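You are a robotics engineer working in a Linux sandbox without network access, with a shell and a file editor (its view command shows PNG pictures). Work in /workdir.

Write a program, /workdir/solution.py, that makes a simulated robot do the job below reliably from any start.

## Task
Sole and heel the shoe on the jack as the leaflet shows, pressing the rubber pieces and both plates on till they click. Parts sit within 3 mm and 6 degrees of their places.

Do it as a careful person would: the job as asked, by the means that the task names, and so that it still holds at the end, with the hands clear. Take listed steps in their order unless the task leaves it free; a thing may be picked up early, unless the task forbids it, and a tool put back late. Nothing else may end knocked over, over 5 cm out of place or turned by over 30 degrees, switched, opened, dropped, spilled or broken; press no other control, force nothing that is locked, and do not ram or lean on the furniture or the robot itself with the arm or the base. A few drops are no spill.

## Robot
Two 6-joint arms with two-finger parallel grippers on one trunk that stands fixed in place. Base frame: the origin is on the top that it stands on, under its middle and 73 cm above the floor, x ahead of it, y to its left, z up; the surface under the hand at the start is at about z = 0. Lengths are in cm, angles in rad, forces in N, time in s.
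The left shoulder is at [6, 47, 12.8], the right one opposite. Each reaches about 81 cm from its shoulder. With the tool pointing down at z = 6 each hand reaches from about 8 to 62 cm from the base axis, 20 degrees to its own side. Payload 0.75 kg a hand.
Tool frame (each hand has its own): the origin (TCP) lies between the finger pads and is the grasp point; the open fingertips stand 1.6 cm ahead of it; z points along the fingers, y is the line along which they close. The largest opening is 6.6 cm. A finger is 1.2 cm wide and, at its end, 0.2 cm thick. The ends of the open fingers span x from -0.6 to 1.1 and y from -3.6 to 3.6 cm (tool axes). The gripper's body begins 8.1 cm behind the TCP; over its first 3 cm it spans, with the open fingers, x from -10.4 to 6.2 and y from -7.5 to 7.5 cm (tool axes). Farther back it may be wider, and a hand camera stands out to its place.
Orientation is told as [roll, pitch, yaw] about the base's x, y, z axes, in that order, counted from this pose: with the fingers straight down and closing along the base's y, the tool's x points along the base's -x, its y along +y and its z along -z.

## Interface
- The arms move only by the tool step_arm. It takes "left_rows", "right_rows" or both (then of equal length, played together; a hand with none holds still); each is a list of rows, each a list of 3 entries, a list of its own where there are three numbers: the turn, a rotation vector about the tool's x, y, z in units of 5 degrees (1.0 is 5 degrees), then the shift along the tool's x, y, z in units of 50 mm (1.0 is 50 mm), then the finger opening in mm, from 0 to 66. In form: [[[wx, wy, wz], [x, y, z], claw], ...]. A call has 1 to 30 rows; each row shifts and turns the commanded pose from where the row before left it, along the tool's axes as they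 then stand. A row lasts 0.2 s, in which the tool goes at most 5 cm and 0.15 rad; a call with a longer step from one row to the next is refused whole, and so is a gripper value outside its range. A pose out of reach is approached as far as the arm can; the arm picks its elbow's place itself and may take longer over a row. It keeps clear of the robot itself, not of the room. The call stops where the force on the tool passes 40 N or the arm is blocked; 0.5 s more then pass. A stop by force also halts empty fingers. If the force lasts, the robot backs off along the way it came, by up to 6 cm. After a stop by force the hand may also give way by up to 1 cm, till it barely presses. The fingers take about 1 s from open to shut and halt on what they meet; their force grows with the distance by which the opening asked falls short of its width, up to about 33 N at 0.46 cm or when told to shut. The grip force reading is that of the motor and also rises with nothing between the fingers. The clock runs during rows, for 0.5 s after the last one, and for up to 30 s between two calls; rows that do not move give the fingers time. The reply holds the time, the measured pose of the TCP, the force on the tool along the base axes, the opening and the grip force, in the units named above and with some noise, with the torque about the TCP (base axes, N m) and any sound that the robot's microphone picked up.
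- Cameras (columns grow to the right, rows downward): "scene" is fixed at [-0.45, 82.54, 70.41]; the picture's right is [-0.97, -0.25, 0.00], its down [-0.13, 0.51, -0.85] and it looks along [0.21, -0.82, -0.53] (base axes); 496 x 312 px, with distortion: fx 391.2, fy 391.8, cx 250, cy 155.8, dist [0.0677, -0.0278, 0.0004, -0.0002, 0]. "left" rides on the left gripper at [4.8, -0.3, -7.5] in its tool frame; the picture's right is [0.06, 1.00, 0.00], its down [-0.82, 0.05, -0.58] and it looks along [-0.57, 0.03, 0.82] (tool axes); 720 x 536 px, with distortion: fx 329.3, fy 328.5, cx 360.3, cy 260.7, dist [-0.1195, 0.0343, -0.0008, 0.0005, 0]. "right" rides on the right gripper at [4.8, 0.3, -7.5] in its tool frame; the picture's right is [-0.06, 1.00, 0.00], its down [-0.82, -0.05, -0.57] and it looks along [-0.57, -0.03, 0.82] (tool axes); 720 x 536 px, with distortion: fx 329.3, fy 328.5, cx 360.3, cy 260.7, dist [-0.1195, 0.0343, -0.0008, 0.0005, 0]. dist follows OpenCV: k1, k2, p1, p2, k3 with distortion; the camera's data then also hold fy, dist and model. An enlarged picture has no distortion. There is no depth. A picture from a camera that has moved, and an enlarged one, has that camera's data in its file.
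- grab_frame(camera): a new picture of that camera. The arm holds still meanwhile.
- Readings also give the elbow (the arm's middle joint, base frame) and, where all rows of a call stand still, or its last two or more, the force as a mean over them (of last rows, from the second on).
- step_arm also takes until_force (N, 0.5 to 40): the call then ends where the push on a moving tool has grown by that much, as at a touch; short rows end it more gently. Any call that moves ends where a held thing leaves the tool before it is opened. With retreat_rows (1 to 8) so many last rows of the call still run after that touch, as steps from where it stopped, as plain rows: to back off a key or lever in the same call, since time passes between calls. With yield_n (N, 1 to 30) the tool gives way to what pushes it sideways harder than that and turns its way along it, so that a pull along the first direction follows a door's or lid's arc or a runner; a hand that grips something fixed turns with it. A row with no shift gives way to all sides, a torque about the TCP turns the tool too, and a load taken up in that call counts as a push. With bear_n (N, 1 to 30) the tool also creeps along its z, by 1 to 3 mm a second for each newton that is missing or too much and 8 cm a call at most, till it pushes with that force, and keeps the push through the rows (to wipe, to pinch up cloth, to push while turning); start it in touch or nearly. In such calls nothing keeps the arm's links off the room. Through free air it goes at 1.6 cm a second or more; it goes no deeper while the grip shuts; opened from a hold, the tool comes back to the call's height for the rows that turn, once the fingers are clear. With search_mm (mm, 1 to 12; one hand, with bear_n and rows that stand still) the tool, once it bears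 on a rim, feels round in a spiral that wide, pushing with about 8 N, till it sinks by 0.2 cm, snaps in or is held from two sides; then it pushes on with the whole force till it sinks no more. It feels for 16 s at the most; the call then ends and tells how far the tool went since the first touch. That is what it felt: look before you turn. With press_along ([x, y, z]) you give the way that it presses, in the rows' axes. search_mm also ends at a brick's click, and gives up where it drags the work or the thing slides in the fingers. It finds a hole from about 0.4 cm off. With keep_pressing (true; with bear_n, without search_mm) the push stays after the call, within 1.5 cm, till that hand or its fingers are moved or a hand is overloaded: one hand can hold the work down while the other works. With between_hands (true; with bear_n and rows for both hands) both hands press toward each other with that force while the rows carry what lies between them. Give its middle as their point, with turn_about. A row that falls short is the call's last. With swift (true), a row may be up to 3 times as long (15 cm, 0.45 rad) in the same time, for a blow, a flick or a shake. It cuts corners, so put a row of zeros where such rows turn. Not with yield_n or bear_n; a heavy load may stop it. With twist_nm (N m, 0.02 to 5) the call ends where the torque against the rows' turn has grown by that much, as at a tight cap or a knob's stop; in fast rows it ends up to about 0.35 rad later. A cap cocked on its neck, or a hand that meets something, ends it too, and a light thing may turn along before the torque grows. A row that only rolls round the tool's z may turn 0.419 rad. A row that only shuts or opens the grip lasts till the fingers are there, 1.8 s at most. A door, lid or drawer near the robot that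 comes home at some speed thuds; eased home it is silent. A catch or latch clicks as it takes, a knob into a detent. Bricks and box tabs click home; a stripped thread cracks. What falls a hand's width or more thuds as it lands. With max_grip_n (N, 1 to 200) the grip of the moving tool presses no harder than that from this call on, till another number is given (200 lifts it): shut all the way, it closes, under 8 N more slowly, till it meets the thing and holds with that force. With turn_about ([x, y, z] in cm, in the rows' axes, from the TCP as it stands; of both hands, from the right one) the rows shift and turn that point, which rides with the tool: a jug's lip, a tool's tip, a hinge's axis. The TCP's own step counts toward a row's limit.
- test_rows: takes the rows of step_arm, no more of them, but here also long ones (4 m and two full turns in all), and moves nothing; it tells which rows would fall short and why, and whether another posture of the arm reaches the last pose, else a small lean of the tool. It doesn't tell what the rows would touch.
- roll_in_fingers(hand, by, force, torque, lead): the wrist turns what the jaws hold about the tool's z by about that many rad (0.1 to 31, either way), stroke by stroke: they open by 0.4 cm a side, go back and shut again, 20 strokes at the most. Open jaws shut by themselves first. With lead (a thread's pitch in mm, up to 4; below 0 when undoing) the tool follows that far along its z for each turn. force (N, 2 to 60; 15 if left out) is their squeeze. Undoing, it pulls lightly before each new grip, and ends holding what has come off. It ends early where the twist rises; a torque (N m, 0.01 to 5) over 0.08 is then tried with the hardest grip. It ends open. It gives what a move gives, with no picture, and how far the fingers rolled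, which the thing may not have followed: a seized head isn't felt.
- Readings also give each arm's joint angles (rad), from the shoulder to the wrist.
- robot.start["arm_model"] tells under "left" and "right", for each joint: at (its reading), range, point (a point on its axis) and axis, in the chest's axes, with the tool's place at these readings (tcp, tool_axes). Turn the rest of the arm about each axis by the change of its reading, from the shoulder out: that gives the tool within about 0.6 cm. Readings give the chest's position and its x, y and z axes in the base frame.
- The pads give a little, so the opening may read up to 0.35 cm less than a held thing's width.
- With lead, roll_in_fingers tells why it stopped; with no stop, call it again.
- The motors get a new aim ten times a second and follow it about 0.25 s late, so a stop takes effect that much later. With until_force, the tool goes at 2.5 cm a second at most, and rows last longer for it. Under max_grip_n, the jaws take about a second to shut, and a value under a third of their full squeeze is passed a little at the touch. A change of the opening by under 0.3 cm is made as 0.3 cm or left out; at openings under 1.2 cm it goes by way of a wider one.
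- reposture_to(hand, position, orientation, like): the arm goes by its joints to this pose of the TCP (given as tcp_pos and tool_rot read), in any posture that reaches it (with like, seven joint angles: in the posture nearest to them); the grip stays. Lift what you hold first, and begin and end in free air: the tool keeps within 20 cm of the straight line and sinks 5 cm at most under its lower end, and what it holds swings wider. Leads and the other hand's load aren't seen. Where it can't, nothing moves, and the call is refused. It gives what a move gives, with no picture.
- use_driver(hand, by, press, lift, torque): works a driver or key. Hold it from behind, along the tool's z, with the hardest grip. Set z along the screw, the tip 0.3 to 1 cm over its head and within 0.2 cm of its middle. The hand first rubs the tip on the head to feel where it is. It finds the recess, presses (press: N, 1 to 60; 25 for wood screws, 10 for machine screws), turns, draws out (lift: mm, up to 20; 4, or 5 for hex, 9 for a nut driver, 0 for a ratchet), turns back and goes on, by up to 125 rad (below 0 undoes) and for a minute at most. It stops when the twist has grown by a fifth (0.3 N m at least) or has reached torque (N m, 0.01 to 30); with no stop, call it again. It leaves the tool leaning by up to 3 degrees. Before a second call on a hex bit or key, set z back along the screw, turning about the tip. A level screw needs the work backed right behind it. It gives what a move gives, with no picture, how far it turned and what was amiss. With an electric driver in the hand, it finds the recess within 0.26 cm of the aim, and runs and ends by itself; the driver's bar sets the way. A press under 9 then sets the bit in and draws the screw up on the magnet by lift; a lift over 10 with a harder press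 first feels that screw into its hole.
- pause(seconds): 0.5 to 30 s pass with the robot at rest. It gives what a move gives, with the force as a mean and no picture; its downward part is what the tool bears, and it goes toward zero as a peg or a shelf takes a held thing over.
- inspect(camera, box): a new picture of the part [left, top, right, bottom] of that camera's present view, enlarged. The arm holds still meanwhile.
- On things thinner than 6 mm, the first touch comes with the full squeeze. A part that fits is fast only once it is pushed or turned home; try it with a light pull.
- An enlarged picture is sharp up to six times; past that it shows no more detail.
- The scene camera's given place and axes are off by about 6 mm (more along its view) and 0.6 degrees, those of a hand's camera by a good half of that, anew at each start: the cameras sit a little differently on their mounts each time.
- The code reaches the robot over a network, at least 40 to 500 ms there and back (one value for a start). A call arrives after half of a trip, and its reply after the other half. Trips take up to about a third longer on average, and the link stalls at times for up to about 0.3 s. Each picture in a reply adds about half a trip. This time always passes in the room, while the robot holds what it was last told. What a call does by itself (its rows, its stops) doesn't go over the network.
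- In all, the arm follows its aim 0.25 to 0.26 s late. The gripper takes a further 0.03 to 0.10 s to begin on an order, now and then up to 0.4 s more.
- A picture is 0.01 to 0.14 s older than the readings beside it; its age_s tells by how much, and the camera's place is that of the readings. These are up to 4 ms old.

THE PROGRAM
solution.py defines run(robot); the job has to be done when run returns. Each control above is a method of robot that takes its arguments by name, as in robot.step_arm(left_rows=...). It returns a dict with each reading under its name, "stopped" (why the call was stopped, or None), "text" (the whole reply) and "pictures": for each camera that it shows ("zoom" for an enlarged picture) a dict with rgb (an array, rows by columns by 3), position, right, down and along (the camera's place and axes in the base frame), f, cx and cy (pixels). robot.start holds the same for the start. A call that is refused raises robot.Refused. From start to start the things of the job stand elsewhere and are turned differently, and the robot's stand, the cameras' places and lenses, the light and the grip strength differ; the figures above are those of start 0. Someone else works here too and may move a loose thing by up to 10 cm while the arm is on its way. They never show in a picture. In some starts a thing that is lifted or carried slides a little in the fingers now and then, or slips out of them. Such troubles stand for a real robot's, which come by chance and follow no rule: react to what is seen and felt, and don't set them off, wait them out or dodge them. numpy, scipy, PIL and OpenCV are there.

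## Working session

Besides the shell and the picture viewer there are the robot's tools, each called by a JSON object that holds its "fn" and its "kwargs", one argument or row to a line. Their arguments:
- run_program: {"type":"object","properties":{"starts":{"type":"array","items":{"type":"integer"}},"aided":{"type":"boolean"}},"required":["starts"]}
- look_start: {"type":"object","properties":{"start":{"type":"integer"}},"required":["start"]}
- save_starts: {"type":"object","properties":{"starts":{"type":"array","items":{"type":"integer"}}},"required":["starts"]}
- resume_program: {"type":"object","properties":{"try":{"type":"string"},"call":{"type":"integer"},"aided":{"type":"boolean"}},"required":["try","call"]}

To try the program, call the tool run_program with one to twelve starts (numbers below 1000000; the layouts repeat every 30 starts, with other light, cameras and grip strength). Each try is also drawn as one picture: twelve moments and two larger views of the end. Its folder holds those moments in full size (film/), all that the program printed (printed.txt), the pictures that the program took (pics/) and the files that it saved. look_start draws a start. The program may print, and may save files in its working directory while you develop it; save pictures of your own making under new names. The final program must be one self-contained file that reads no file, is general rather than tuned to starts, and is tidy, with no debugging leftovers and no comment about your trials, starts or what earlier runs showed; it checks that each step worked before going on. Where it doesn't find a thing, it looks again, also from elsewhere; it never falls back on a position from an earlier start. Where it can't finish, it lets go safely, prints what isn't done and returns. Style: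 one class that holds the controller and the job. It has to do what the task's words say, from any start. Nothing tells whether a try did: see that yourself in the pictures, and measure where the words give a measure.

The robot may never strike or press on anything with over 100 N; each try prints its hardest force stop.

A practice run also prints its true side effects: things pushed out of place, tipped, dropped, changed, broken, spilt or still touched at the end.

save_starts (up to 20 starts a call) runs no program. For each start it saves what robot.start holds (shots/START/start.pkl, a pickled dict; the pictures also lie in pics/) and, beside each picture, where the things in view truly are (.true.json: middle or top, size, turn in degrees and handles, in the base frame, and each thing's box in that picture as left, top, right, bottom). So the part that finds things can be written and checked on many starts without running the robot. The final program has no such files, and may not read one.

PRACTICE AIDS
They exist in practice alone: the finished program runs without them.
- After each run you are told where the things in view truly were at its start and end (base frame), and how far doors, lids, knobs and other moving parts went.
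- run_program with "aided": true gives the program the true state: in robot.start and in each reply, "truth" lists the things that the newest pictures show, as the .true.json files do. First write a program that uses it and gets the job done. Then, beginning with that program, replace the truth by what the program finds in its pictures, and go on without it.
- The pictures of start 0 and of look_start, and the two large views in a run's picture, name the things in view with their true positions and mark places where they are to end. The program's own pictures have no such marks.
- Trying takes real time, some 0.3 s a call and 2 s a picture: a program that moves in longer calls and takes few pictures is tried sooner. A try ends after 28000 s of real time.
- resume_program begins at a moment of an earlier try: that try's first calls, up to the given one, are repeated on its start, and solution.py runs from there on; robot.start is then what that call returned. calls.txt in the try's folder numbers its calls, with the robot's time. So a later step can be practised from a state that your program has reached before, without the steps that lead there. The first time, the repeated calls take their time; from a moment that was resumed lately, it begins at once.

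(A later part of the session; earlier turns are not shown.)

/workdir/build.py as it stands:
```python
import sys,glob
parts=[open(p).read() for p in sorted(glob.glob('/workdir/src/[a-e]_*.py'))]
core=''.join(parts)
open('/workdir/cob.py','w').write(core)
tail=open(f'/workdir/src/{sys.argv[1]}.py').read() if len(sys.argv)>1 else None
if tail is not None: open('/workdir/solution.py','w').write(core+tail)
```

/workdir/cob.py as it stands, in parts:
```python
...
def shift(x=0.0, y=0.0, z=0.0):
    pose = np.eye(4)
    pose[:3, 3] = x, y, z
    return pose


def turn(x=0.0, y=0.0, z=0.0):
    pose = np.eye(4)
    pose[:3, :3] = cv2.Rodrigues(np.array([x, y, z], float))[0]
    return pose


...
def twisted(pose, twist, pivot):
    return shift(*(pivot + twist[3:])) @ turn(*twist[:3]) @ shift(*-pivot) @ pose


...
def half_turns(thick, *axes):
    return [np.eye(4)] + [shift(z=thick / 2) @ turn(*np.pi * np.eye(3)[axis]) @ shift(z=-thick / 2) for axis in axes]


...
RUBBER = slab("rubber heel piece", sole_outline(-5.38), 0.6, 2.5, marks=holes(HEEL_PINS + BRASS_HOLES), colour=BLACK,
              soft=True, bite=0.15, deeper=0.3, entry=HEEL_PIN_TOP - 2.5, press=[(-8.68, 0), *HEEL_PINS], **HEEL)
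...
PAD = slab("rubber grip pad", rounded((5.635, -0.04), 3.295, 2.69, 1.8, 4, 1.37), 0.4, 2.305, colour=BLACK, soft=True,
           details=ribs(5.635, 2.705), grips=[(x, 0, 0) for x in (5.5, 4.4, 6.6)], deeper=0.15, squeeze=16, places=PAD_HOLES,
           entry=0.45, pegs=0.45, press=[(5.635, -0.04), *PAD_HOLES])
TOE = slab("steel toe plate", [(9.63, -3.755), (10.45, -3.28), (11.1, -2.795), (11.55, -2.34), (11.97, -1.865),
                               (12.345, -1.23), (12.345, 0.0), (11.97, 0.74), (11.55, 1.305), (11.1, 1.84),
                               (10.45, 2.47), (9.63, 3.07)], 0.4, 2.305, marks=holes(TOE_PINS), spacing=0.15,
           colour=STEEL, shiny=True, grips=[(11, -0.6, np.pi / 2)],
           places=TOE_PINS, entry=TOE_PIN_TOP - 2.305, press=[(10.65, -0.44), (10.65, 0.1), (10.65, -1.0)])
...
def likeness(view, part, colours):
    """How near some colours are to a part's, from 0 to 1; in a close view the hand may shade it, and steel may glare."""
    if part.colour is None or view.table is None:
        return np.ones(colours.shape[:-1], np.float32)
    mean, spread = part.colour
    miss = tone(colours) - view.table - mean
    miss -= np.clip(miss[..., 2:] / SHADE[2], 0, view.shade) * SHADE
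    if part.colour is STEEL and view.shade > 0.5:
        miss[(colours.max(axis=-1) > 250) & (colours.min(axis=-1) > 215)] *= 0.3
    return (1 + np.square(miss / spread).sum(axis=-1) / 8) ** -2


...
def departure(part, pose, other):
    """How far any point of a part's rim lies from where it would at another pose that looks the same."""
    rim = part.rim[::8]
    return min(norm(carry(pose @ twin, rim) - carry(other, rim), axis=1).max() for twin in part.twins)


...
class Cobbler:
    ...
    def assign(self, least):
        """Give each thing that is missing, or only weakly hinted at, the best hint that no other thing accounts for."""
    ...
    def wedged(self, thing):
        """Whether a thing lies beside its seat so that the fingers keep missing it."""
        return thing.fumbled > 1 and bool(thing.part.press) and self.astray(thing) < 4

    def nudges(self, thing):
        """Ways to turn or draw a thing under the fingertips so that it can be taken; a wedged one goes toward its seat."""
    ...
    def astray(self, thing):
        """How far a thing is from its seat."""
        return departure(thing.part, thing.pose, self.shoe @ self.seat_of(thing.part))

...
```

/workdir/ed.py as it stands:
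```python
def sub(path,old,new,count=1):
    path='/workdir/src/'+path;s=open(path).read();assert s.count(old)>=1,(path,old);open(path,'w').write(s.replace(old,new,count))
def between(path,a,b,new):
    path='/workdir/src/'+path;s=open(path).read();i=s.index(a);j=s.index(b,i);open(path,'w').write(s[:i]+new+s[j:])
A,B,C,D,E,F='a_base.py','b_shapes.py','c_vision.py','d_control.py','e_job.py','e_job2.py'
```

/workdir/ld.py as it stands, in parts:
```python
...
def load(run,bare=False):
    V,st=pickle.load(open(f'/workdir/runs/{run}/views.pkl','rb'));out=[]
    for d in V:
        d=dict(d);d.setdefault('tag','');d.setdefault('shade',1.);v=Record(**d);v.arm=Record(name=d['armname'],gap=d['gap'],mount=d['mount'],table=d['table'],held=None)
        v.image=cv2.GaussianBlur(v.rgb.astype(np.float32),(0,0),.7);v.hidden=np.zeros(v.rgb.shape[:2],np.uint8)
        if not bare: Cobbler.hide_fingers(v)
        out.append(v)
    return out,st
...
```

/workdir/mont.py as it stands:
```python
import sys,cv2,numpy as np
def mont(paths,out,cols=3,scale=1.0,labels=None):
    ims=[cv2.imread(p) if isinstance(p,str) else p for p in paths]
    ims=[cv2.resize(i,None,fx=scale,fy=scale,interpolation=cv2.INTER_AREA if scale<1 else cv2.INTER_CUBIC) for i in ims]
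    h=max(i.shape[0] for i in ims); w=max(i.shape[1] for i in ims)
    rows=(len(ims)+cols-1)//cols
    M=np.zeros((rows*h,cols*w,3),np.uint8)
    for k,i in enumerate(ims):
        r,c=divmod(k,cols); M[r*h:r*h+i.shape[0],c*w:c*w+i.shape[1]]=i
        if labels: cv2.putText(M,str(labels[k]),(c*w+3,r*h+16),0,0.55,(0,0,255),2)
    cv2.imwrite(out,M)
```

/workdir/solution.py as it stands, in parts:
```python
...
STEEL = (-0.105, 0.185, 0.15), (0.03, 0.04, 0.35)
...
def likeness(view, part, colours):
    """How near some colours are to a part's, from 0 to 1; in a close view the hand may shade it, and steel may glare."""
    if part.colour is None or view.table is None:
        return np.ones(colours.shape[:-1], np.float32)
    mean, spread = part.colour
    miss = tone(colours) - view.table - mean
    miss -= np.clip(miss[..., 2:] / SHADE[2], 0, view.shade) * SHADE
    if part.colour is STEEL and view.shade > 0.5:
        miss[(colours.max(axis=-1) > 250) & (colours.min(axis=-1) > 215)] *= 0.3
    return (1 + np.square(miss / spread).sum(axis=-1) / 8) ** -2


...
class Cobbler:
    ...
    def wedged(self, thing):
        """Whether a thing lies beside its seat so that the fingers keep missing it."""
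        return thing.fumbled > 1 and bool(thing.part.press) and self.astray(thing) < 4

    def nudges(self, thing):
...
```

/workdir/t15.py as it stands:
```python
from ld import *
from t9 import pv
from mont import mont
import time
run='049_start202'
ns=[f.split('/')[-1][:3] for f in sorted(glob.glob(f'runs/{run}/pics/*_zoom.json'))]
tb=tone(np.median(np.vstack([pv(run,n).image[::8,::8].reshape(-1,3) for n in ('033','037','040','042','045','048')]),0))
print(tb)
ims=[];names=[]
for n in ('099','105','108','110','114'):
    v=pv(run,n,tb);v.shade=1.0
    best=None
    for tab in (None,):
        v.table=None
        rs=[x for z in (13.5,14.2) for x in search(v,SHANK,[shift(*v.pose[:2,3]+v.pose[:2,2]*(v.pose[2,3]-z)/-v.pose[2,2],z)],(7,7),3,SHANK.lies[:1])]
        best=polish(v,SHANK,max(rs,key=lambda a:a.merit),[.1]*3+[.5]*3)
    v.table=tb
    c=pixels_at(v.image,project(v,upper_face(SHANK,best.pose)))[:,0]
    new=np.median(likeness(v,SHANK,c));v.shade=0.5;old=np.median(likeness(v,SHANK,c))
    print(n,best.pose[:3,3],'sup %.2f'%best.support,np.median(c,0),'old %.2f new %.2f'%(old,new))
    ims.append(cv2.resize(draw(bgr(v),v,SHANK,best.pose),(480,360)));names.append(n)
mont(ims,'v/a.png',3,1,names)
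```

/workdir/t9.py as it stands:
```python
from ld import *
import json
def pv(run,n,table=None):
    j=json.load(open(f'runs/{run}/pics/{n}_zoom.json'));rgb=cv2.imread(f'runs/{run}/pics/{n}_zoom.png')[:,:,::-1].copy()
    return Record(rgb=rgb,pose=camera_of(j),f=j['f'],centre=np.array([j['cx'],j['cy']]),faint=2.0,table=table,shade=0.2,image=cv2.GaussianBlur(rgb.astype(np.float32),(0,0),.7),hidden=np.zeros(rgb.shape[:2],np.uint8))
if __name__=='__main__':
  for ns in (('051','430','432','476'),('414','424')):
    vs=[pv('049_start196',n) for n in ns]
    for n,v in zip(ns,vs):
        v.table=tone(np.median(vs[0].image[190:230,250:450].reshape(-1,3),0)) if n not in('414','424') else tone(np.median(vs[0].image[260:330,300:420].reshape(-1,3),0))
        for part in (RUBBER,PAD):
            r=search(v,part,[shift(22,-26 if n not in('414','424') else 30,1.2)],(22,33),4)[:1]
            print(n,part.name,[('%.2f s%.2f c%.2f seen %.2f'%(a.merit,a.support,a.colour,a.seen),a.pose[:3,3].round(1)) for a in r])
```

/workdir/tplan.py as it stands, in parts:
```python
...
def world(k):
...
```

View /workdir/v/a.png

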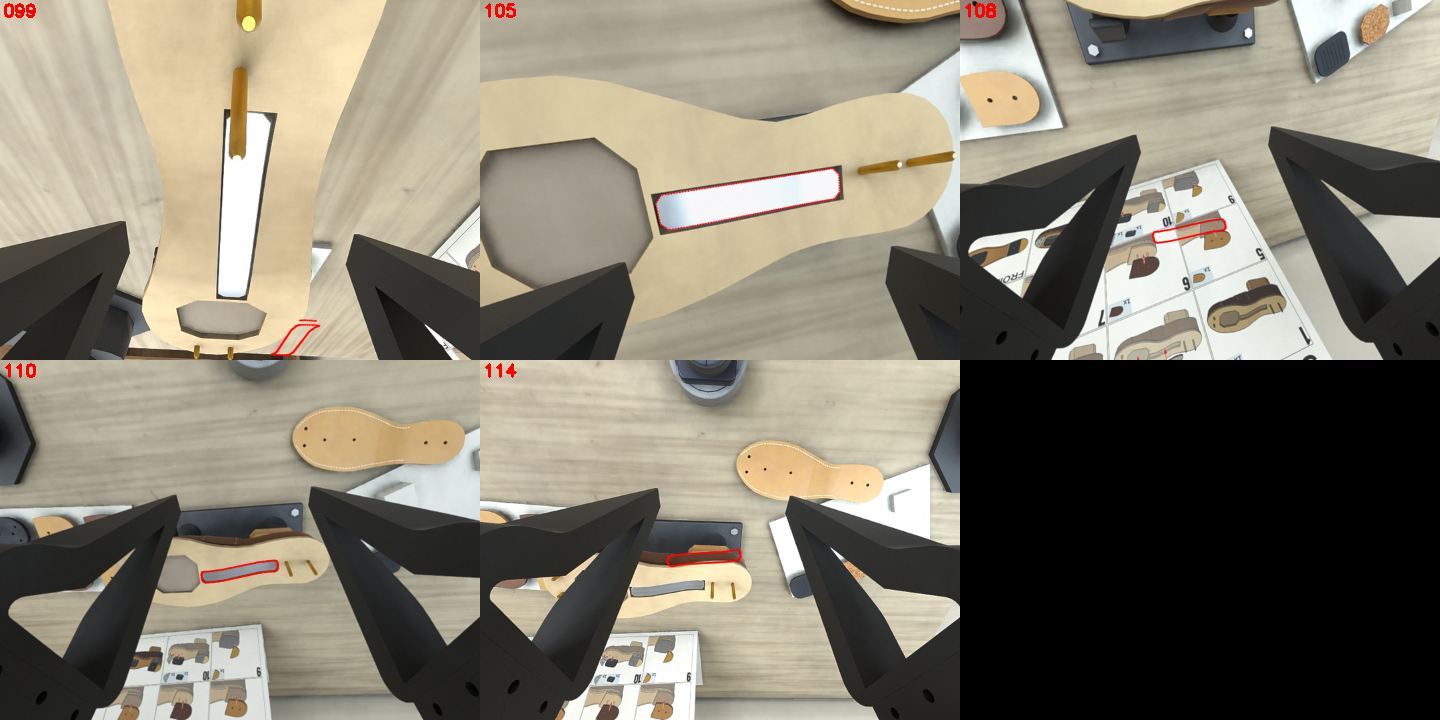

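```bash
cd /workdir && cat > e2.py <<'EOF'
from ed import *
sub(C,"miss[(colours.max(axis=-1) > 250) & (colours.min(axis=-1) > 215)] *= 0.3","miss[colours.min(axis=-1) > 222] *= 0.4")
EOF
PYTHONPATH=. python e2.py && python build.py x_first && python final.py && python t15.py && cat > t16.py <<'EOF'
from tplan import *
for k in (14,3,9,21,26):
    c=world(k)
    for th in c.things[:-1]:
        th.done=True;th.pose=c.home@th.part.seat
        if not th.part.sunk: c.layers.append(Record(part=th.part,pose=th.part.seat))
    th=c.things[-1]
    for name,pose in (('lean',shift(-0.7,0.2,0.45)@TOE.seat@turn(y=-0.35,z=0.1)),('flip',shift(-1,.5,.5)@TOE.seat@half_turns(.4,0)[1])):
        th.pose=c.home@pose;th.fumbled=2
        t0=time.time();w=min(c.nudges(th),key=lambda w:w.cost,default=None)
        print(k,name,c.wedged(th),'astray %.2f'%c.astray(th),w.cost,w.twist,w.arm.name,w.opening,'%.1fs'%(time.time()-t0), 'after %.2f'%departure(TOE,twisted(th.pose,w.twist,th.pose[:3,3]),c.home@TOE.seat))
# assign
c=world(16)
for th in c.things:
    if th.part in (RUBBER,PAD): keep=th.pose;th.pose=None;th.sure=False
p=shift(22,-30,0.8)
c.say=print
c.hints=[Record(part=PAD,pose=p@shift(0.5,0,0),merit=.42)];c.assign(.35)
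c.assign(.55)
c.hints+=[Record(part=RUBBER,pose=p,merit=.83)];c.assign(.55)
print([(t.part.name,t.pose is not None) for t in c.things if t.part in (RUBBER,PAD)])
# table nudges still work
c=world(5);th=c.things[0];w=min(c.nudges(th),key=lambda w:w.cost,default=None);print(w and (w.cost,w.twist))
EOF
python t16.py
```

```text
used once: ['__init__']
attr never read: set() set()
2332 lines; longest 129 ; over 130: 0
[ 0.041 -0.138  5.217]
099 [ 33.998 -18.692  13.846] sup 0.63 [217.656 206.428 180.356] old 0.04 new 0.04
105 [27.069 -4.429 13.959] sup 0.96 [246.591 247.362 249.009] old 0.35 new 0.81
108 [ 52.042 -11.602  13.08 ] sup 0.64 [196.457 178.549 147.097] old 0.03 new 0.04
110 [26.882 -5.748 14.184] sup 0.86 [138.889 148.083 153.419] old 0.83 new 0.77
114 [23.332  0.227 13.011] sup 0.61 [95.005 63.287 46.239] old 0.00 new 0.00
14 lean True astray 1.24 0.06744842523368744 [ 0.   0.  -0.1 -0.2 -0.7  0. ] right 2.0412 0.2s after 0.92
14 flip False astray 7.38 0.135 [ 0.    0.   -0.45  0.    0.    0.  ] right 2.0412 2.5s after 7.56
3 lean True astray 1.24 0.08784327510695118 [ 0.   0.  -0.1 -0.2 -0.7  0. ] left 2.0412 0.2s after 0.92
3 flip False astray 7.38 0.1399037452845019 [0.   0.   0.45 0.   0.   0.  ] right 2.0412 2.8s after 6.83
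9 lean True astray 1.24 0.08784327510695118 [ 0.   0.  -0.1 -0.2 -0.7  0. ] left 2.0412 0.3s after 0.92
9 flip False astray 7.38 0.1399037452845019 [0.   0.   0.45 0.   0.   0.  ] right 2.0412 3.0s after 6.83
21 lean True astray 1.24 0.06744842523368744 [ 0.   0.  -0.1 -0.2 -0.7  0. ] right 2.0412 0.2s after 0.92
21 flip False astray 7.38 0.135 [ 0.    0.   -0.45  0.    0.    0.  ] right 2.0412 3.0s after 7.56
26 lean True astray 1.24 0.06701520692750192 [ 0.   0.  -0.1 -0.2 -0.7  0. ] right 2.0412 0.3s after 0.92
26 flip False astray 7.38 0.135 [ 0.    0.   -0.45  0.    0.    0.  ] right 2.0412 2.6s after 7.56
assign rubber heel piece 0.83 [ 22.  -30.    0.8] 0
[('rubber heel piece', True), ('rubber grip pad', False)]
(np.float64(1.9733598801643115), array([ 0.   ,  0.   ,  0.45 , -5.657,  5.657,  0.   ]))
```

```bash
cd /workdir && sed -n 364,388p src/d_control.py; grep -n "Record(" src/d_control.py | cut -c1-150
```

```text
    def photo(self, arm, around=None, bare=False):
        """A picture by the hand's camera, enlarged to some points if they are given."""
        height, width = arm.lens["rgb"].shape[:2]
        box = [0, 0, width, height]
        if around is not None:
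            local = carry(inv(self.tool(arm) @ arm.mount), around)
            ray = np.clip(local[:, :2] / np.maximum(local[:, 2:], 0.5), -1.3, 1.3)
            square = np.square(ray).sum(axis=1, keepdims=True)
            ray *= 1 + arm.lens["dist"][0] * square + arm.lens["dist"][1] * square**2
            place = np.clip(ray * arm.lens["f"] + [arm.lens["cx"], arm.lens["cy"]], 0, box[2:])
            half = np.array(box[2:]) / 2 * np.clip(((np.ptp(place, axis=0) + 40) / box[2:]).max(), 0.25, 1.0)
            middle = np.clip((place.min(axis=0) + place.max(axis=0)) / 2, half, box[2:] - half)
            box = [int(round(value)) for value in np.r_[middle - half, middle + half]]
        picture = self.listen(self.robot.inspect(camera=arm.name, box=box))["pictures"]["zoom"]
        tool = self.tool(arm)
        view = Record(arm=arm, q=arm.q, read=arm.read, tool=tool, pose=tool @ arm.mount, f=picture["f"],
                      centre=np.array([picture["cx"], picture["cy"]]), faint=2.0, table=arm.table,
                      shade=0.2 if around is None else 1.0,
                      image=cv2.GaussianBlur(picture["rgb"].astype(np.float32), (0, 0), 0.7),
                      hidden=np.zeros(picture["rgb"].shape[:2], np.uint8))
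        if not bare:
            self.hide_fingers(view)
        return view

    def imagine(self, arm, tool):
29:        self.layers = [Record(part=SHOE, pose=SHOE.seat)]
42:        return Record(name=name, side=side, lens=lens, given_mount=mount, mount=mount, mount_support=0.0,
50:        return Record(part=part, holds=holds, pose=None, last=None, sure=False, looked=[], view=None, support=0.0,
379:        view = Record(arm=arm, q=arm.q, read=arm.read, tool=tool, pose=tool @ arm.mount, f=picture["f"],
390:        view = Record(arm=arm, tool=tool, pose=tool @ arm.mount, f=0.9 * arm.lens["f"],
448:        self.sightings.append(Record(arm=view.arm, q=view.q, read=view.read, shoe=inv(view.pose) @ shoe, doubt=doubt))
```

```bash
cd /workdir && cat > e2.py <<'EOF'
from ed import *
sub(D,"shade=0.2 if around is None else 1.0,","shade=0.2 if around is None else 1.0, glare=around is not None and around[:, 2].mean() > 8,")
sub(C,"if part.colour is STEEL and view.shade > 0.5:","if part.colour is STEEL and view.glare:")
sub(C,'''from 0 to 1; in a close view the hand may shade it, and steel may glare."""''','''from 0 to 1.

    In a close view the hand may shade it, and up on the shoe steel may glare.
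    """''')
sub(F,'''        return thing.fumbled > 1 and bool(thing.part.press) and self.astray(thing) < 4
''','''        beside = norm((thing.pose - self.shoe @ thing.part.seat)[:3, 3]) < 4
        return beside and bool(thing.part.press) and thing.fumbled > 1
''')
EOF
PYTHONPATH=. python e2.py && python build.py x_first && python final.py && grep -n "self.photo(" src/[d-e]*.py | cut -c1-190
sed -i "s/d.setdefault('tag','')/d.setdefault('tag','');d.setdefault('glare',False)/" ld.py; sed -i "s/table=table,shade=0.2/table=table,glare=True,shade=0.2/" t9.py
sed -i 's/p=shift(22,-30,0.8)/p=shift(45,55,0.8)/' t16.py; python t16.py | tail -8; python t15.py; python -c "import solution"; cp solution.py final_v4.py; rm -rf src_v9; cp -r src src_v9; diff final_v3.py final_v4.py | grep '^>' | cut -c1-160; cat order.txt resume.txt
```

```text
used once: ['__init__']
attr never read: set() set()
2336 lines; longest 129 ; over 130: 0
src/d_control.py:427:        view = self.photo(arm, bare=True)
src/e_job.py:18:                best = max([best, *leaflets_in(self.photo(self.right))], key=lambda result: result.merit)
src/e_job.py:26:        view = self.photo(arm, around)
src/e_job2.py:22:            view = self.photo(arm, carry(seat, part.rim + 5 * unit(part.rim * [1, 1, 0])))
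src/e_job2.py:62:        view = self.photo(arm, around) if thing.pose[2, 3] > SEAT_HEIGHT - 3 else self.table_view(arm, around)
src/e_job2.py:486:        view = self.photo(arm, np.vstack([place, carry(self.tool(arm) @ arm.held.pose, part.rim)]))
src/e_job2.py:640:        view = self.photo(arm, carry(seat, part.rim + 2.5 * unit(part.rim * [1, 1, 0])))
21 flip True astray 7.38 0.05590169943749475 [ 0.   0.   0.  -0.5 -1.   0. ] right 2.0412 0.3s after 6.82
26 lean True astray 1.24 0.06701520692750192 [ 0.   0.  -0.1 -0.2 -0.7  0. ] right 2.0412 0.4s after 0.92
26 flip True astray 7.38 0.05590169943749475 [ 0.   0.   0.  -0.5 -1.   0. ] right 2.0412 0.4s after 6.82
assign rubber grip pad 0.42 [45.5 55.   0.8] 0
assign rubber grip pad 0.42 [45.5 55.   0.8] 0
assign rubber heel piece 0.83 [45.  55.   0.8] 0
[('rubber heel piece', True), ('rubber grip pad', False)]
(np.float64(1.9733598801643115), array([ 0.   ,  0.   ,  0.45 , -5.657,  5.657,  0.   ]))
[ 0.041 -0.138  5.217]
099 [ 33.998 -18.692  13.846] sup 0.63 [217.656 206.428 180.356] old 0.04 new 0.04
105 [27.069 -4.429 13.959] sup 0.96 [246.591 247.362 249.009] old 0.81 new 0.81
108 [ 52.042 -11.602  13.08 ] sup 0.64 [196.457 178.549 147.097] old 0.03 new 0.04
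110 [26.882 -5.748 14.184] sup 0.86 [138.889 148.083 153.419] old 0.83 new 0.77
114 [23.332  0.227 13.011] sup 0.61 [95.005 63.287 46.239] old 0.00 new 0.00
>     """How near some colours are to a part's, from 0 to 1.
> 
>     In a close view the hand may shade it, and up on the shoe steel may glare.
>     """
>     if part.colour is STEEL and view.glare:
>         miss[colours.min(axis=-1) > 222] *= 0.4
> def pins_show(view, pose):
>     """Whether the brass tips of the pins are seen in the toe plate's holes."""
>     disc = np.array([(x, y, 0) for x, y in itertools.product(np.linspace(-0.24, 0.24, 25), repeat=2) if np.hypot(x, y) <= 0.24])
>     ring = np.array([(0.5 * np.cos(angle), 0.5 * np.sin(angle), 0) for angle in np.arange(0, 6.2, 0.2)])
>     shares = []
>     for hole in carry(inv(TOE.seat), TOE.places) + [0, 0, TOE.thick]:
>         inside, steel = (pixels_at(view.image, project(view, carry(pose, hole + points)))[:, 0] for points in (disc, ring))
>         yellow = np.quantile(inside[:, :2].min(axis=1) - inside[:, 2], 0.93)
>         shares.append(yellow / np.clip(np.median(steel[:, 1]), 30, 150))
>     return np.mean(shares) > 0.28
> 
> 
>     thing.sure = result.merit > 0.7 or thing.sure and thing.pose is not None and norm(middle - thing.pose[:3, 3]) < 2
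>     thing.pose, thing.doubt, thing.view = pose, doubt, view
>                       deeper=part.deeper, eluded=0, fumbled=0, off_pins=False, done=False)
>                       shade=0.2 if around is None else 1.0, glare=around is not None and around[:, 2].mean() > 8,
>         """Give each thing that is missing, or only weakly hinted at, the best hint that no other thing accounts for."""
>         for hint in self.hints:
>             hint.least = least
>             for thing in self.things:
>                 if thing.pose is hint.pose and not thing.sure:
>                     thing.pose, hint.least = None, 0.0
>             if wanted and hint.merit > hint.least and not any(accounts_for(thing, hint) for thing in known):
>                 thing.sure = True
>         """Measure a thing once more from close over it; one that keeps eluding the camera is sought anew."""
>         seen = self.examine(arm, thing, 1.0)
>         if not seen or departure(thing.part, thing.pose, before) > 1.5:
>             thing.eluded += 1
>             if thing.eluded > 1 and not (seen and thing.sure):
>                 self.forget(thing)
>         thing.eluded = 0
>             thing.fumbled += 1
>         thing.sure, thing.fumbled = True, 0
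>     def wedged(self, thing):
>         """Whether a thing lies beside its seat so that the fingers keep missing it."""
>         beside = norm((thing.pose - self.shoe @ thing.part.seat)[:3, 3]) < 4
>         return beside and bool(thing.part.press) and thing.fumbled > 1
> 
>         """Ways to turn or draw a thing under the fingertips so that it can be taken; a wedged one goes toward its seat."""
> 
>         def stroke(costs, twist):
>             side, k = np.unravel_index(costs.argmin(), costs.shape)
>             return Record(cost=costs.min() + 0.3 * abs(twist[2]) + 0.05 * norm(twist[3:]), twist=twist, arm=self.arms[side],
>                           tool=inv(thing.pose) @ pose @ touches.tool[k], opening=touches.width[k] + 1.0)
> 
>         if self.wedged(thing):
>             most = np.array([0, 0, 0.5, 4, 4, 0])
>             yield stroke(first, np.clip(twist_between(pose, self.shoe @ self.seat_of(part), pose[:3, 3]), -most, most))
>             return
>             yield stroke(costs, twist)
>         thing.fumbled = 0
>         if stroke is None or np.isinf(stroke.cost):
>             sunk = not gauging and gain.mean() > 0.11 and gain.min() > 0.05
>             if part.press and self.clicked or sunk and (part is not TOE or pins_show(view, view.tool @ held.pose)):
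>                 odds *= 1 - (0.6 if sunk else 0.9) * np.exp(-(norm(ASIDES - place, axis=1) / 0.11) ** 4)
>                 held.gauge = None if sunk else held.gauge
>         thing.off_pins = part is TOE and not pins_show(view, pose)
>         if thing.off_pins and self.stumped < 4:
>             self.stumped += 1
>             return False
>         if plan is None or self.wedged(thing):
```

{"fn": "run_program", "kwargs": {
  "starts": [204,205,206,207,208,209,213,224,226,232],
  "aided": false
}}

```text
start 204: the program ran to its end; ended at 1251 s after 669 calls; force stops 0; side effects: none; picture: runs/050_start204/film.png
truly, at the start (base frame, cm): steel shank middle [32.2, 23.1, 1.6], turned 65.0 degrees; cork filler middle [32.2, 36.1, 2.0], turned -90.0 degrees; leather outsole middle [23.4, 48.1, 2.3], turned -56.0 degrees; brown heel lift middle [27.4, -15.7, 2.1], turned -88.0 degrees; tan heel lift middle [36.8, -15.4, 2.1], turned -88.0 degrees; brown heel lift middle [37.2, -24.6, 2.1], turned -88.0 degrees; tan heel lift middle [27.8, -24.9, 2.1], turned -88.0 degrees; rubber heel piece middle [28.1, -34.1, 2.1], turned -88.0 degrees; brass heel plate middle [37.4, -31.2, 1.8], turned -88.0 degrees; steel toe plate middle [37.7, -36.9, 2.0], turned -88.0 degrees; rubber grip pad middle [32.3, 26.8, 2.2], turned -90.0 degrees; lasted shoe middle [27.5, 4.0, 10.3], turned -90.0 degrees; heel parts board middle [32.5, -24.9, 0.9], turned -88.0 degrees; sole parts board middle [26.2, 37.5, 1.8], turned -90.0 degrees; leaflet middle [59.6, -21.6, 13.3], turned -96.0 degrees
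truly, at the end (base frame, cm): steel shank middle [27.8, 5.8, 13.9], turned -90.0 degrees; cork filler middle [27.3, -1.9, 14.8], turned -90.0 degrees; leather outsole middle [27.5, 4.0, 14.4], turned -90.0 degrees; brown heel lift middle [27.5, 12.9, 14.0], turned -89.0 degrees; tan heel lift middle [27.5, 12.9, 15.5], turned -90.0 degrees; brown heel lift middle [27.5, 12.9, 15.0], turned -90.0 degrees; tan heel lift middle [27.5, 12.9, 14.5], turned -89.0 degrees; rubber heel piece middle [27.5, 12.9, 16.1], turned -90.0 degrees; brass heel plate middle [27.5, 14.9, 16.3], turned -91.0 degrees; steel toe plate middle [27.1, -7.0, 15.7], turned -90.0 degrees; rubber grip pad middle [27.4, -1.7, 15.5], turned -90.0 degrees; sole parts board middle [26.8, 36.0, 1.8], turned -93.0 degrees; heel parts board middle [32.5, -24.9, 0.9], turned -88.0 degrees
Setback: the fingers missed the cork filler.
Setback: the fingers missed the cork filler.
Setback: the fingers missed the cork filler.
All parts are on the shoe, and the rubber pieces and plates have clicked.

start 205: the program ran to its end; ended at 938 s after 576 calls; force stops 0; side effects: none; picture: runs/050_start205/film.png
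truly, at the start (base frame, cm): steel shank middle [30.8, 57.5, 0.3], turned 150.0 degrees; cork filler middle [34.3, 36.5, 2.0], turned -93.0 degrees; leather outsole middle [41.8, 22.1, 0.6], turned 47.0 degrees; brown heel lift middle [13.0, -10.4, 2.1], turned -103.0 degrees; tan heel lift middle [22.2, -12.5, 2.1], turned -103.0 degrees; brown heel lift middle [20.1, -21.5, 2.1], turned -103.0 degrees; tan heel lift middle [10.9, -19.3, 2.1], turned -103.0 degrees; rubber heel piece middle [8.8, -28.3, 2.1], turned -103.0 degrees; brass heel plate middle [18.6, -27.9, 1.8], turned -103.0 degrees; steel toe plate middle [17.3, -33.5, 2.0], turned -103.0 degrees; rubber grip pad middle [33.9, 27.3, 1.8], turned -93.0 degrees; lasted shoe middle [22.5, 9.0, 10.3], turned -90.0 degrees; sole parts board middle [28.4, 38.2, 1.8], turned -93.0 degrees; heel parts board middle [15.4, -20.6, 0.9], turned -103.0 degrees
truly, at the end (base frame, cm): steel shank middle [22.8, 10.9, 13.9], turned -90.0 degrees; cork filler middle [22.3, 3.1, 14.8], turned -90.0 degrees; leather outsole middle [22.4, 9.0, 14.4], turned -90.0 degrees; tan heel lift middle [22.5, 17.9, 14.5], turned -92.0 degrees; tan heel lift middle [22.4, 18.0, 15.5], turned -90.0 degrees; rubber heel piece middle [22.5, 17.9, 16.1], turned -90.0 degrees; brass heel plate middle [22.5, 19.9, 16.3], turned -90.0 degrees; steel toe plate middle [22.0, -2.0, 15.7], turned -90.0 degrees; rubber grip pad middle [22.3, 3.4, 15.5], turned -91.0 degrees; sole parts board middle [28.4, 38.2, 1.8], turned -93.0 degrees; lasted shoe middle [22.4, 9.0, 10.3], turned -90.0 degrees
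Setback: the tan heel lift is not where it was.
Setback: the steel toe plate has slipped out.
All parts are on the shoe, and the rubber pieces and plates have clicked.

start 206: the program ran to its end; ended at 1003 s after 528 calls; force stops 0; side effects: none; picture: runs/050_start206/film.png
truly, at the start (base frame, cm): steel shank middle [36.8, 30.4, 0.8], turned -154.0 degrees; cork filler middle [32.6, 32.8, 2.0], turned -80.0 degrees; leather outsole middle [17.0, 30.5, 1.4], turned 86.0 degrees; brown heel lift middle [17.4, -22.0, 2.1], turned -78.0 degrees; tan heel lift middle [26.6, -20.2, 2.1], turned -78.0 degrees; brown heel lift middle [28.5, -29.2, 2.1], turned -78.0 degrees; tan heel lift middle [19.3, -31.1, 2.1], turned -78.0 degrees; rubber heel piece middle [21.1, -40.1, 2.1], turned -78.0 degrees; brass heel plate middle [29.8, -35.6, 1.8], turned -78.0 degrees; steel toe plate middle [31.0, -41.2, 2.0], turned -78.0 degrees; rubber grip pad middle [34.4, 23.6, 1.8], turned -79.0 degrees; lasted shoe middle [22.5, -1.0, 10.3], turned -90.0 degrees; leaflet middle [52.0, -20.8, 13.3], turned -93.0 degrees; heel parts board middle [23.9, -30.3, 0.9], turned -78.0 degrees; sole parts board middle [26.6, 33.0, 1.8], turned -79.0 degrees
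truly, at the end (base frame, cm): steel shank middle [22.9, 0.9, 13.9], turned -91.0 degrees; cork filler middle [22.3, -6.9, 14.8], turned -91.0 degrees; leather outsole middle [22.4, -1.0, 14.4], turned -91.0 degrees; tan heel lift middle [22.6, 8.0, 14.5], turned -93.0 degrees; brown heel lift middle [22.6, 8.0, 14.0], turned -93.0 degrees; rubber heel piece middle [22.6, 7.9, 16.1], turned -91.0 degrees; brass heel plate middle [22.6, 10.0, 16.3], turned -91.0 degrees; steel toe plate middle [22.0, -12.0, 15.7], turned -91.0 degrees; rubber grip pad middle [22.3, -6.6, 15.5], turned -91.0 degrees; sole parts board middle [26.5, 33.0, 1.8], turned -80.0 degrees; heel parts board middle [23.9, -30.3, 0.9], turned -79.0 degrees; leaflet middle [52.0, -20.8, 13.3], turned -93.0 degrees
All parts are on the shoe, and the rubber pieces and plates have clicked.

start 207: the program ran to its end; ended at 1335 s after 730 calls; force stops 0; side effects: none; picture: runs/050_start207/film.png
truly, at the start (base frame, cm): steel shank middle [39.1, 49.9, 0.6], turned -113.0 degrees; cork filler middle [37.7, 31.5, 2.0], turned -105.0 degrees; leather outsole middle [23.4, 32.1, 2.8], turned -13.0 degrees; brown heel lift middle [18.2, -16.0, 2.1], turned -97.0 degrees; tan heel lift middle [27.5, -17.1, 2.1], turned -97.0 degrees; brown heel lift middle [26.4, -26.2, 2.1], turned -97.0 degrees; tan heel lift middle [17.1, -25.1, 2.1], turned -97.0 degrees; rubber heel piece middle [15.9, -34.2, 2.1], turned -97.0 degrees; brass heel plate middle [25.6, -32.8, 1.8], turned -97.0 degrees; steel toe plate middle [25.0, -38.5, 2.0], turned -97.0 degrees; rubber grip pad middle [35.3, 22.6, 1.8], turned -105.0 degrees; lasted shoe middle [27.5, 4.0, 10.3], turned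 -90.0 degrees; sole parts board middle [32.3, 34.5, 1.8], turned -105.0 degrees; heel parts board middle [21.7, -25.9, 0.9], turned -97.0 degrees
truly, at the end (base frame, cm): steel shank middle [27.8, 5.9, 13.9], turned -90.0 degrees; cork filler middle [27.4, -1.9, 14.8], turned -91.0 degrees; leather outsole middle [27.4, 4.0, 14.4], turned -91.0 degrees; brown heel lift middle [27.6, 13.0, 15.0], turned -91.0 degrees; tan heel lift middle [27.5, 12.9, 14.5], turned -91.0 degrees; brown heel lift middle [27.6, 12.9, 14.0], turned -91.0 degrees; tan heel lift middle [27.6, 13.0, 15.5], turned -91.0 degrees; rubber heel piece middle [27.5, 12.9, 16.1], turned -91.0 degrees; brass heel plate middle [27.5, 14.9, 16.3], turned -90.0 degrees; steel toe plate middle [27.0, -7.0, 15.7], turned -91.0 degrees; rubber grip pad middle [27.3, -1.6, 15.5], turned -91.0 degrees; sole parts board middle [32.3, 34.5, 1.8], turned -105.0 degrees; heel parts board middle [21.7, -25.9, 0.9], turned -97.0 degrees
Setback: the tan heel lift does not sit.
Setback: the tan heel lift does not sit.
Setback: the tan heel lift does not sit.
All parts are on the shoe, and the rubber pieces and plates have clicked.

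start 208: the program ran to its end; ended at 1270 s after 638 calls; force stops 0; side effects: none; picture: runs/050_start208/film.png
truly, at the start (base frame, cm): steel shank middle [50.1, 29.8, 0.3], turned 126.0 degrees; cork filler middle [43.5, 33.3, 2.0], turned -106.0 degrees; leather outsole middle [44.0, 48.6, 1.3], turned -9.0 degrees; brown heel lift middle [15.3, -17.9, 2.1], turned -79.0 degrees; tan heel lift middle [24.5, -16.0, 2.1], turned -79.0 degrees; brown heel lift middle [26.3, -25.0, 2.1], turned -79.0 degrees; tan heel lift middle [17.1, -26.9, 2.1], turned -79.0 degrees; rubber heel piece middle [18.9, -35.9, 2.1], turned -79.0 degrees; brass heel plate middle [27.6, -31.5, 1.8], turned -79.0 degrees; steel toe plate middle [28.9, -37.1, 2.0], turned -79.0 degrees; rubber grip pad middle [42.1, 24.1, 1.8], turned -99.0 degrees; lasted shoe middle [27.5, 4.0, 10.3], turned -90.0 degrees; sole parts board middle [37.9, 35.6, 1.8], turned -99.0 degrees; heel parts board middle [21.8, -26.1, 0.9], turned -79.0 degrees; leaflet middle [58.3, -11.0, 13.3], turned -84.0 degrees
truly, at the end (base frame, cm): steel shank middle [27.9, 5.8, 13.9], turned -90.0 degrees; cork filler middle [27.4, -1.9, 14.8], turned -90.0 degrees; leather outsole middle [27.5, 4.0, 14.4], turned -90.0 degrees; brown heel lift middle [27.5, 12.9, 15.0], turned -90.0 degrees; tan heel lift middle [27.6, 12.9, 14.5], turned -90.0 degrees; brown heel lift middle [27.5, 12.9, 14.0], turned -90.0 degrees; rubber heel piece middle [27.5, 12.9, 16.1], turned -90.0 degrees; brass heel plate middle [27.5, 14.9, 16.3], turned -90.0 degrees; steel toe plate middle [27.0, -7.0, 15.7], turned -90.0 degrees; rubber grip pad middle [27.4, -1.7, 15.5], turned -91.0 degrees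; sole parts board middle [37.9, 35.6, 1.8], turned -99.0 degrees; heel parts board middle [21.8, -26.1, 0.9], turned -79.0 degrees
Setback: the leather outsole was not found.
All parts are on the shoe, and the rubber pieces and plates have clicked.

start 209: the program ran to its end; ended at 1040 s after 564 calls; force stops 0; side effects: none; picture: runs/050_start209/film.png
truly, at the start (base frame, cm): steel shank middle [39.9, 44.0, 0.3], turned 77.0 degrees; cork filler middle [34.3, 33.8, 2.0], turned -95.0 degrees; leather outsole middle [27.7, 42.1, 2.6], turned -94.0 degrees; brown heel lift middle [24.8, -15.9, 2.1], turned -105.0 degrees; tan heel lift middle [33.9, -18.3, 2.1], turned -105.0 degrees; brown heel lift middle [31.5, -27.2, 2.1], turned -105.0 degrees; tan heel lift middle [22.4, -24.7, 2.1], turned -105.0 degrees; rubber heel piece middle [20.0, -33.6, 2.1], turned -105.0 degrees; brass heel plate middle [29.7, -33.6, 1.8], turned -105.0 degrees; steel toe plate middle [28.3, -39.1, 2.0], turned -105.0 degrees; rubber grip pad middle [33.5, 24.6, 1.8], turned -95.0 degrees; lasted shoe middle [27.5, 4.0, 10.3], turned -90.0 degrees; heel parts board middle [26.9, -26.2, 0.9], turned -105.0 degrees; sole parts board middle [28.4, 35.8, 1.8], turned -95.0 degrees; leaflet middle [58.7, -24.2, 13.3], turned -84.0 degrees
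truly, at the end (base frame, cm): steel shank middle [27.9, 5.9, 13.9], turned -90.0 degrees; cork filler middle [27.4, -1.9, 14.8], turned -90.0 degrees; leather outsole middle [27.6, 4.0, 14.4], turned -90.0 degrees; brown heel lift middle [27.6, 12.9, 14.0], turned -90.0 degrees; tan heel lift middle [27.5, 12.9, 15.5], turned -90.0 degrees; brown heel lift middle [27.5, 12.9, 15.0], turned -89.0 degrees; tan heel lift middle [27.5, 12.9, 14.5], turned -90.0 degrees; rubber heel piece middle [27.5, 12.9, 16.1], turned -90.0 degrees; brass heel plate middle [27.5, 14.9, 16.3], turned -89.0 degrees; steel toe plate middle [27.2, -7.0, 15.7], turned -90.0 degrees; rubber grip pad middle [27.5, -1.6, 15.5], turned -90.0 degrees; sole parts board middle [28.5, 35.7, 1.8], turned -95.0 degrees; heel parts board middle [26.9, -26.2, 0.9], turned -105.0 degrees
All parts are on the shoe, and the rubber pieces and plates have clicked.

start 213: the program ran to its end; ended at 1025 s after 555 calls; force stops 0; side effects: none; picture: runs/050_start213/film.png
truly, at the start (base frame, cm): steel shank middle [41.3, 35.5, 0.7], turned 162.0 degrees; cork filler middle [36.5, 36.8, 2.8], turned 90.0 degrees; leather outsole middle [17.2, 27.4, 2.2], turned 35.0 degrees; brown heel lift middle [19.0, -17.2, 2.1], turned -91.0 degrees; tan heel lift middle [28.4, -17.4, 2.1], turned -91.0 degrees; brown heel lift middle [28.1, -26.6, 2.1], turned -91.0 degrees; tan heel lift middle [18.7, -26.4, 2.1], turned -91.0 degrees; rubber heel piece middle [18.5, -35.6, 2.1], turned -91.0 degrees; brass heel plate middle [27.9, -33.2, 1.8], turned -91.0 degrees; steel toe plate middle [27.9, -38.9, 2.0], turned -91.0 degrees; rubber grip pad middle [37.0, 23.3, 1.8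], turned -90.0 degrees; lasted shoe middle [27.5, 4.0, 10.3], turned -90.0 degrees; heel parts board middle [23.4, -26.7, 0.9], turned -91.0 degrees; leaflet middle [52.7, -13.8, 13.3], turned -95.0 degrees; sole parts board middle [31.0, 34.0, 1.8], turned -90.0 degrees
truly, at the end (base frame, cm): cork filler middle [27.4, -1.8, 14.8], turned -90.0 degrees; leather outsole middle [27.5, 4.0, 14.4], turned -90.0 degrees; brown heel lift middle [27.5, 12.9, 15.0], turned -90.0 degrees; tan heel lift middle [27.5, 12.9, 15.5], turned -89.0 degrees; brown heel lift middle [27.6, 12.9, 14.0], turned -90.0 degrees; tan heel lift middle [27.5, 12.9, 14.5], turned -90.0 degrees; rubber heel piece middle [27.5, 12.9, 16.1], turned -90.0 degrees; brass heel plate middle [27.5, 14.9, 16.3], turned -90.0 degrees; steel toe plate middle [27.2, -7.0, 15.7], turned -90.0 degrees; rubber grip pad middle [27.5, -1.7, 15.5], turned -90.0 degrees; sole parts board middle [31.0, 34.0, 1.8], turned -90.0 degrees; heel parts board middle [23.4, -26.7, 0.9], turned -91.0 degrees
All parts are on the shoe, and the rubber pieces and plates have clicked.

start 224: the program ran to its end; ended at 1052 s after 616 calls; force stops 0; side effects: none; picture: runs/050_start224/film.png
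truly, at the start (base frame, cm): steel shank middle [46.5, 28.9, 0.3], turned -98.0 degrees; cork filler middle [32.4, 24.2, 2.0], turned -79.0 degrees; leather outsole middle [14.5, 24.3, 2.3], turned -42.0 degrees; brown heel lift middle [18.9, -31.4, 2.1], turned -84.0 degrees; tan heel lift middle [28.2, -30.4, 2.1], turned -84.0 degrees; brown heel lift middle [29.2, -39.5, 2.1], turned -84.0 degrees; tan heel lift middle [19.9, -40.5, 2.1], turned -84.0 degrees; rubber heel piece middle [20.9, -49.7, 2.1], turned -84.0 degrees; brass heel plate middle [30.0, -46.0, 1.8], turned -84.0 degrees; steel toe plate middle [30.7, -51.7, 2.0], turned -84.0 degrees; rubber grip pad middle [34.1, 15.1, 1.8], turned -79.0 degrees; lasted shoe middle [27.5, -6.0, 10.3], turned -90.0 degrees; leaflet middle [54.8, -30.5, 13.3], turned -81.0 degrees; heel parts board middle [24.6, -40.2, 0.9], turned -84.0 degrees; sole parts board middle [26.3, 24.5, 1.8], turned -79.0 degrees
truly, at the end (base frame, cm): steel shank middle [27.9, -4.1, 13.9], turned -90.0 degrees; cork filler middle [27.4, -11.9, 14.8], turned -91.0 degrees; leather outsole middle [27.4, -6.0, 14.4], turned -90.0 degrees; brown heel lift middle [27.5, 2.9, 15.0], turned -90.0 degrees; tan heel lift middle [27.5, 2.9, 15.5], turned -90.0 degrees; brown heel lift middle [27.5, 2.9, 14.0], turned -90.0 degrees; tan heel lift middle [27.5, 2.9, 14.5], turned -90.0 degrees; rubber heel piece middle [27.5, 2.9, 16.1], turned -90.0 degrees; brass heel plate middle [27.5, 4.9, 16.3], turned -90.0 degrees; steel toe plate middle [27.1, -17.0, 15.7], turned -90.0 degrees; rubber grip pad middle [27.4, -11.6, 15.5], turned -90.0 degrees; heel parts board middle [24.5, -40.2, 0.9], turned -84.0 degrees; leaflet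 middle [54.8, -30.5, 13.3], turned -81.0 degrees; sole parts board middle [26.3, 24.5, 1.8], turned -79.0 degrees
Setback: there is no hold on the tan heel lift.
Setback: the steel toe plate did not go onto its pins.
All parts are on the shoe, and the rubber pieces and plates have clicked.

start 226: the program ran to its end; ended at 1155 s after 588 calls; force stops 0; side effects: none; picture: runs/050_start226/film.png
truly, at the start (base frame, cm): steel shank middle [37.6, 55.7, 0.3], turned -22.0 degrees; cork filler middle [32.0, 37.5, 2.0], turned -90.0 degrees; leather outsole middle [36.3, 26.0, 1.5], turned 158.0 degrees; brown heel lift middle [14.2, -13.9, 2.1], turned -96.0 degrees; tan heel lift middle [23.6, -14.8, 2.1], turned -96.0 degrees; brown heel lift middle [22.6, -24.0, 2.1], turned -96.0 degrees; tan heel lift middle [13.3, -23.1, 2.1], turned -96.0 degrees; rubber heel piece middle [12.4, -32.2, 2.1], turned -96.0 degrees; brass heel plate middle [22.0, -30.5, 1.8], turned -96.0 degrees; steel toe plate middle [21.5, -36.3, 2.0], turned -96.0 degrees; lasted shoe middle [22.5, 9.0, 10.3], turned -90.0 degrees; sole parts board middle [26.0, 39.0, 1.8], turned -90.0 degrees; heel parts board middle [17.9, -23.7, 0.9], turned -96.0 degrees
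truly, at the end (base frame, cm): steel shank middle [22.9, 10.9, 13.9], turned -91.0 degrees; cork filler middle [22.4, 3.2, 14.8], turned -90.0 degrees; leather outsole middle [22.5, 9.0, 14.4], turned -91.0 degrees; brown heel lift middle [22.5, 17.9, 15.0], turned -91.0 degrees; tan heel lift middle [22.5, 17.9, 14.5], turned -91.0 degrees; brown heel lift middle [22.5, 17.9, 14.0], turned -91.0 degrees; tan heel lift middle [22.5, 17.9, 15.5], turned -90.0 degrees; rubber heel piece middle [22.5, 17.9, 16.1], turned -90.0 degrees; brass heel plate middle [22.6, 19.9, 16.3], turned -91.0 degrees; steel toe plate middle [22.1, -2.0, 15.7], turned -90.0 degrees; rubber grip pad middle [22.4, 3.3, 15.5], turned -91.0 degrees; sole parts board middle [26.0, 39.0, 1.8], turned -90.0 degrees; heel parts board middle [17.9, -23.7, 0.9], turned -96.0 degrees; lasted shoe middle [22.5, 9.0, 10.3], turned -90.0 degrees
Setback: the tan heel lift is not where it was.
All parts are on the shoe, and the rubber pieces and plates have clicked.

start 232: the program ran to its end; ended at 1019 s after 627 calls; force stops 0; side effects: none; picture: runs/050_start232/film.png
truly, at the start (base frame, cm): steel shank middle [46.1, 24.0, 0.3], turned -157.0 degrees; cork filler middle [31.6, 28.8, 2.0], turned -66.0 degrees; leather outsole middle [14.4, 17.1, 1.0], turned -95.0 degrees; brown heel lift middle [25.4, -28.1, 2.1], turned -93.0 degrees; tan heel lift middle [34.7, -28.6, 2.1], turned -93.0 degrees; brown heel lift middle [34.3, -37.8, 2.1], turned -93.0 degrees; tan heel lift middle [24.9, -37.3, 2.1], turned -93.0 degrees; rubber heel piece middle [24.5, -46.5, 2.1], turned -93.0 degrees; brass heel plate middle [34.0, -44.3, 1.8], turned -93.0 degrees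; steel toe plate middle [33.8, -50.1, 2.0], turned -93.0 degrees; rubber grip pad middle [35.3, 20.3, 1.8], turned -66.0 degrees; lasted shoe middle [27.5, -6.0, 10.3], turned -90.0 degrees; heel parts board middle [29.6, -37.7, 0.9], turned -93.0 degrees; sole parts board middle [25.5, 27.7, 1.8], turned -66.0 degrees; leaflet middle [60.4, -22.1, 13.3], turned -86.0 degrees
truly, at the end (base frame, cm): steel shank middle [27.8, -4.1, 13.9], turned -91.0 degrees; cork filler middle [27.4, -11.8, 14.8], turned -91.0 degrees; leather outsole middle [27.4, -6.0, 14.4], turned -91.0 degrees; brown heel lift middle [27.5, 2.9, 14.0], turned -91.0 degrees; tan heel lift middle [27.5, 2.9, 15.5], turned -91.0 degrees; brown heel lift middle [27.5, 2.9, 15.0], turned -91.0 degrees; tan heel lift middle [27.6, 2.9, 14.5], turned -91.0 degrees; rubber heel piece middle [27.5, 2.9, 16.1], turned -91.0 degrees; brass heel plate middle [27.6, 5.0, 16.3], turned -91.0 degrees; steel toe plate middle [27.0, -17.0, 15.7], turned -91.0 degrees; rubber grip pad middle [27.3, -11.6, 15.5], turned -91.0 degrees; heel parts board middle [29.6, -37.7, 0.9], turned -93.0 degrees; sole parts board middle [25.5, 27.7, 1.8], turned -66.0 degrees
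Setback: the leather outsole has slipped out.
Setback: the steel toe plate did not go onto its pins.
All parts are on the shoe, and the rubber pieces and plates have clicked.
```

```bash
cd /workdir && cmp solution.py final_v4.py && python - <<'EOF'
import cv2,glob,numpy as np
from mont import mont
ims=[];names=[]
for s in (204,205,206,207,208,209,213,224,226,232):
    f=sorted(glob.glob(f'runs/050_start{s}/pics/*_zoom.png'))[-1]
    ims.append(cv2.resize(cv2.imread(f),(360,268)));names.append(str(s))
mont(ims,'v/a.png',5,1,names)
EOF
cat t10.py; ls runs/050_start224/pics/*_zoom.png | tail -45 | xargs -n1 basename | cut -c1-3 | tr '\n' ' '; echo; ls runs/050_start232/pics/*_zoom.png | tail -50 | xargs -n1 basename | cut -c1-3 | tr '\n' ' '; echo;  ls runs/050_start213/pics/*_zoom.png | head -45 | xargs -n1 basename | cut -c1-3 | tr '\n' ' '
```

```text
import glob,sys
from mont import mont
def show(r,a,b,step,out):
    p=sorted(glob.glob('runs/%s/pics/*.png'%r))[a:b:step]
    mont(p,out,8,0.32,[x.split('/')[-1][:3] for x in p]);print(len(p))
if __name__=='__main__': show(sys.argv[1],*map(int,sys.argv[2:5]),sys.argv[5])
425 434 438 441 449 464 466 468 478 483 491 495 501 505 508 516 527 529 531 536 545 549 551 555 561 565 573 576 580 584 588 592 595 606 608 610 615 624 628 631 635 642 646 649 656 
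424 440 442 444 446 448 453 462 467 475 479 484 491 502 504 507 514 518 527 531 537 544 555 557 559 564 571 575 578 582 585 589 596 600 603 607 612 616 619 630 633 635 640 650 654 657 661 663 667 670 
007 010 012 015 017 021 024 026 030 034 038 041 044 046 050 052 056 059 062 064 067 069 071 084 087 089 096 099 108 124 126 128 131 138 142 150 163 166 168 170 178 182 188 192 196 
```

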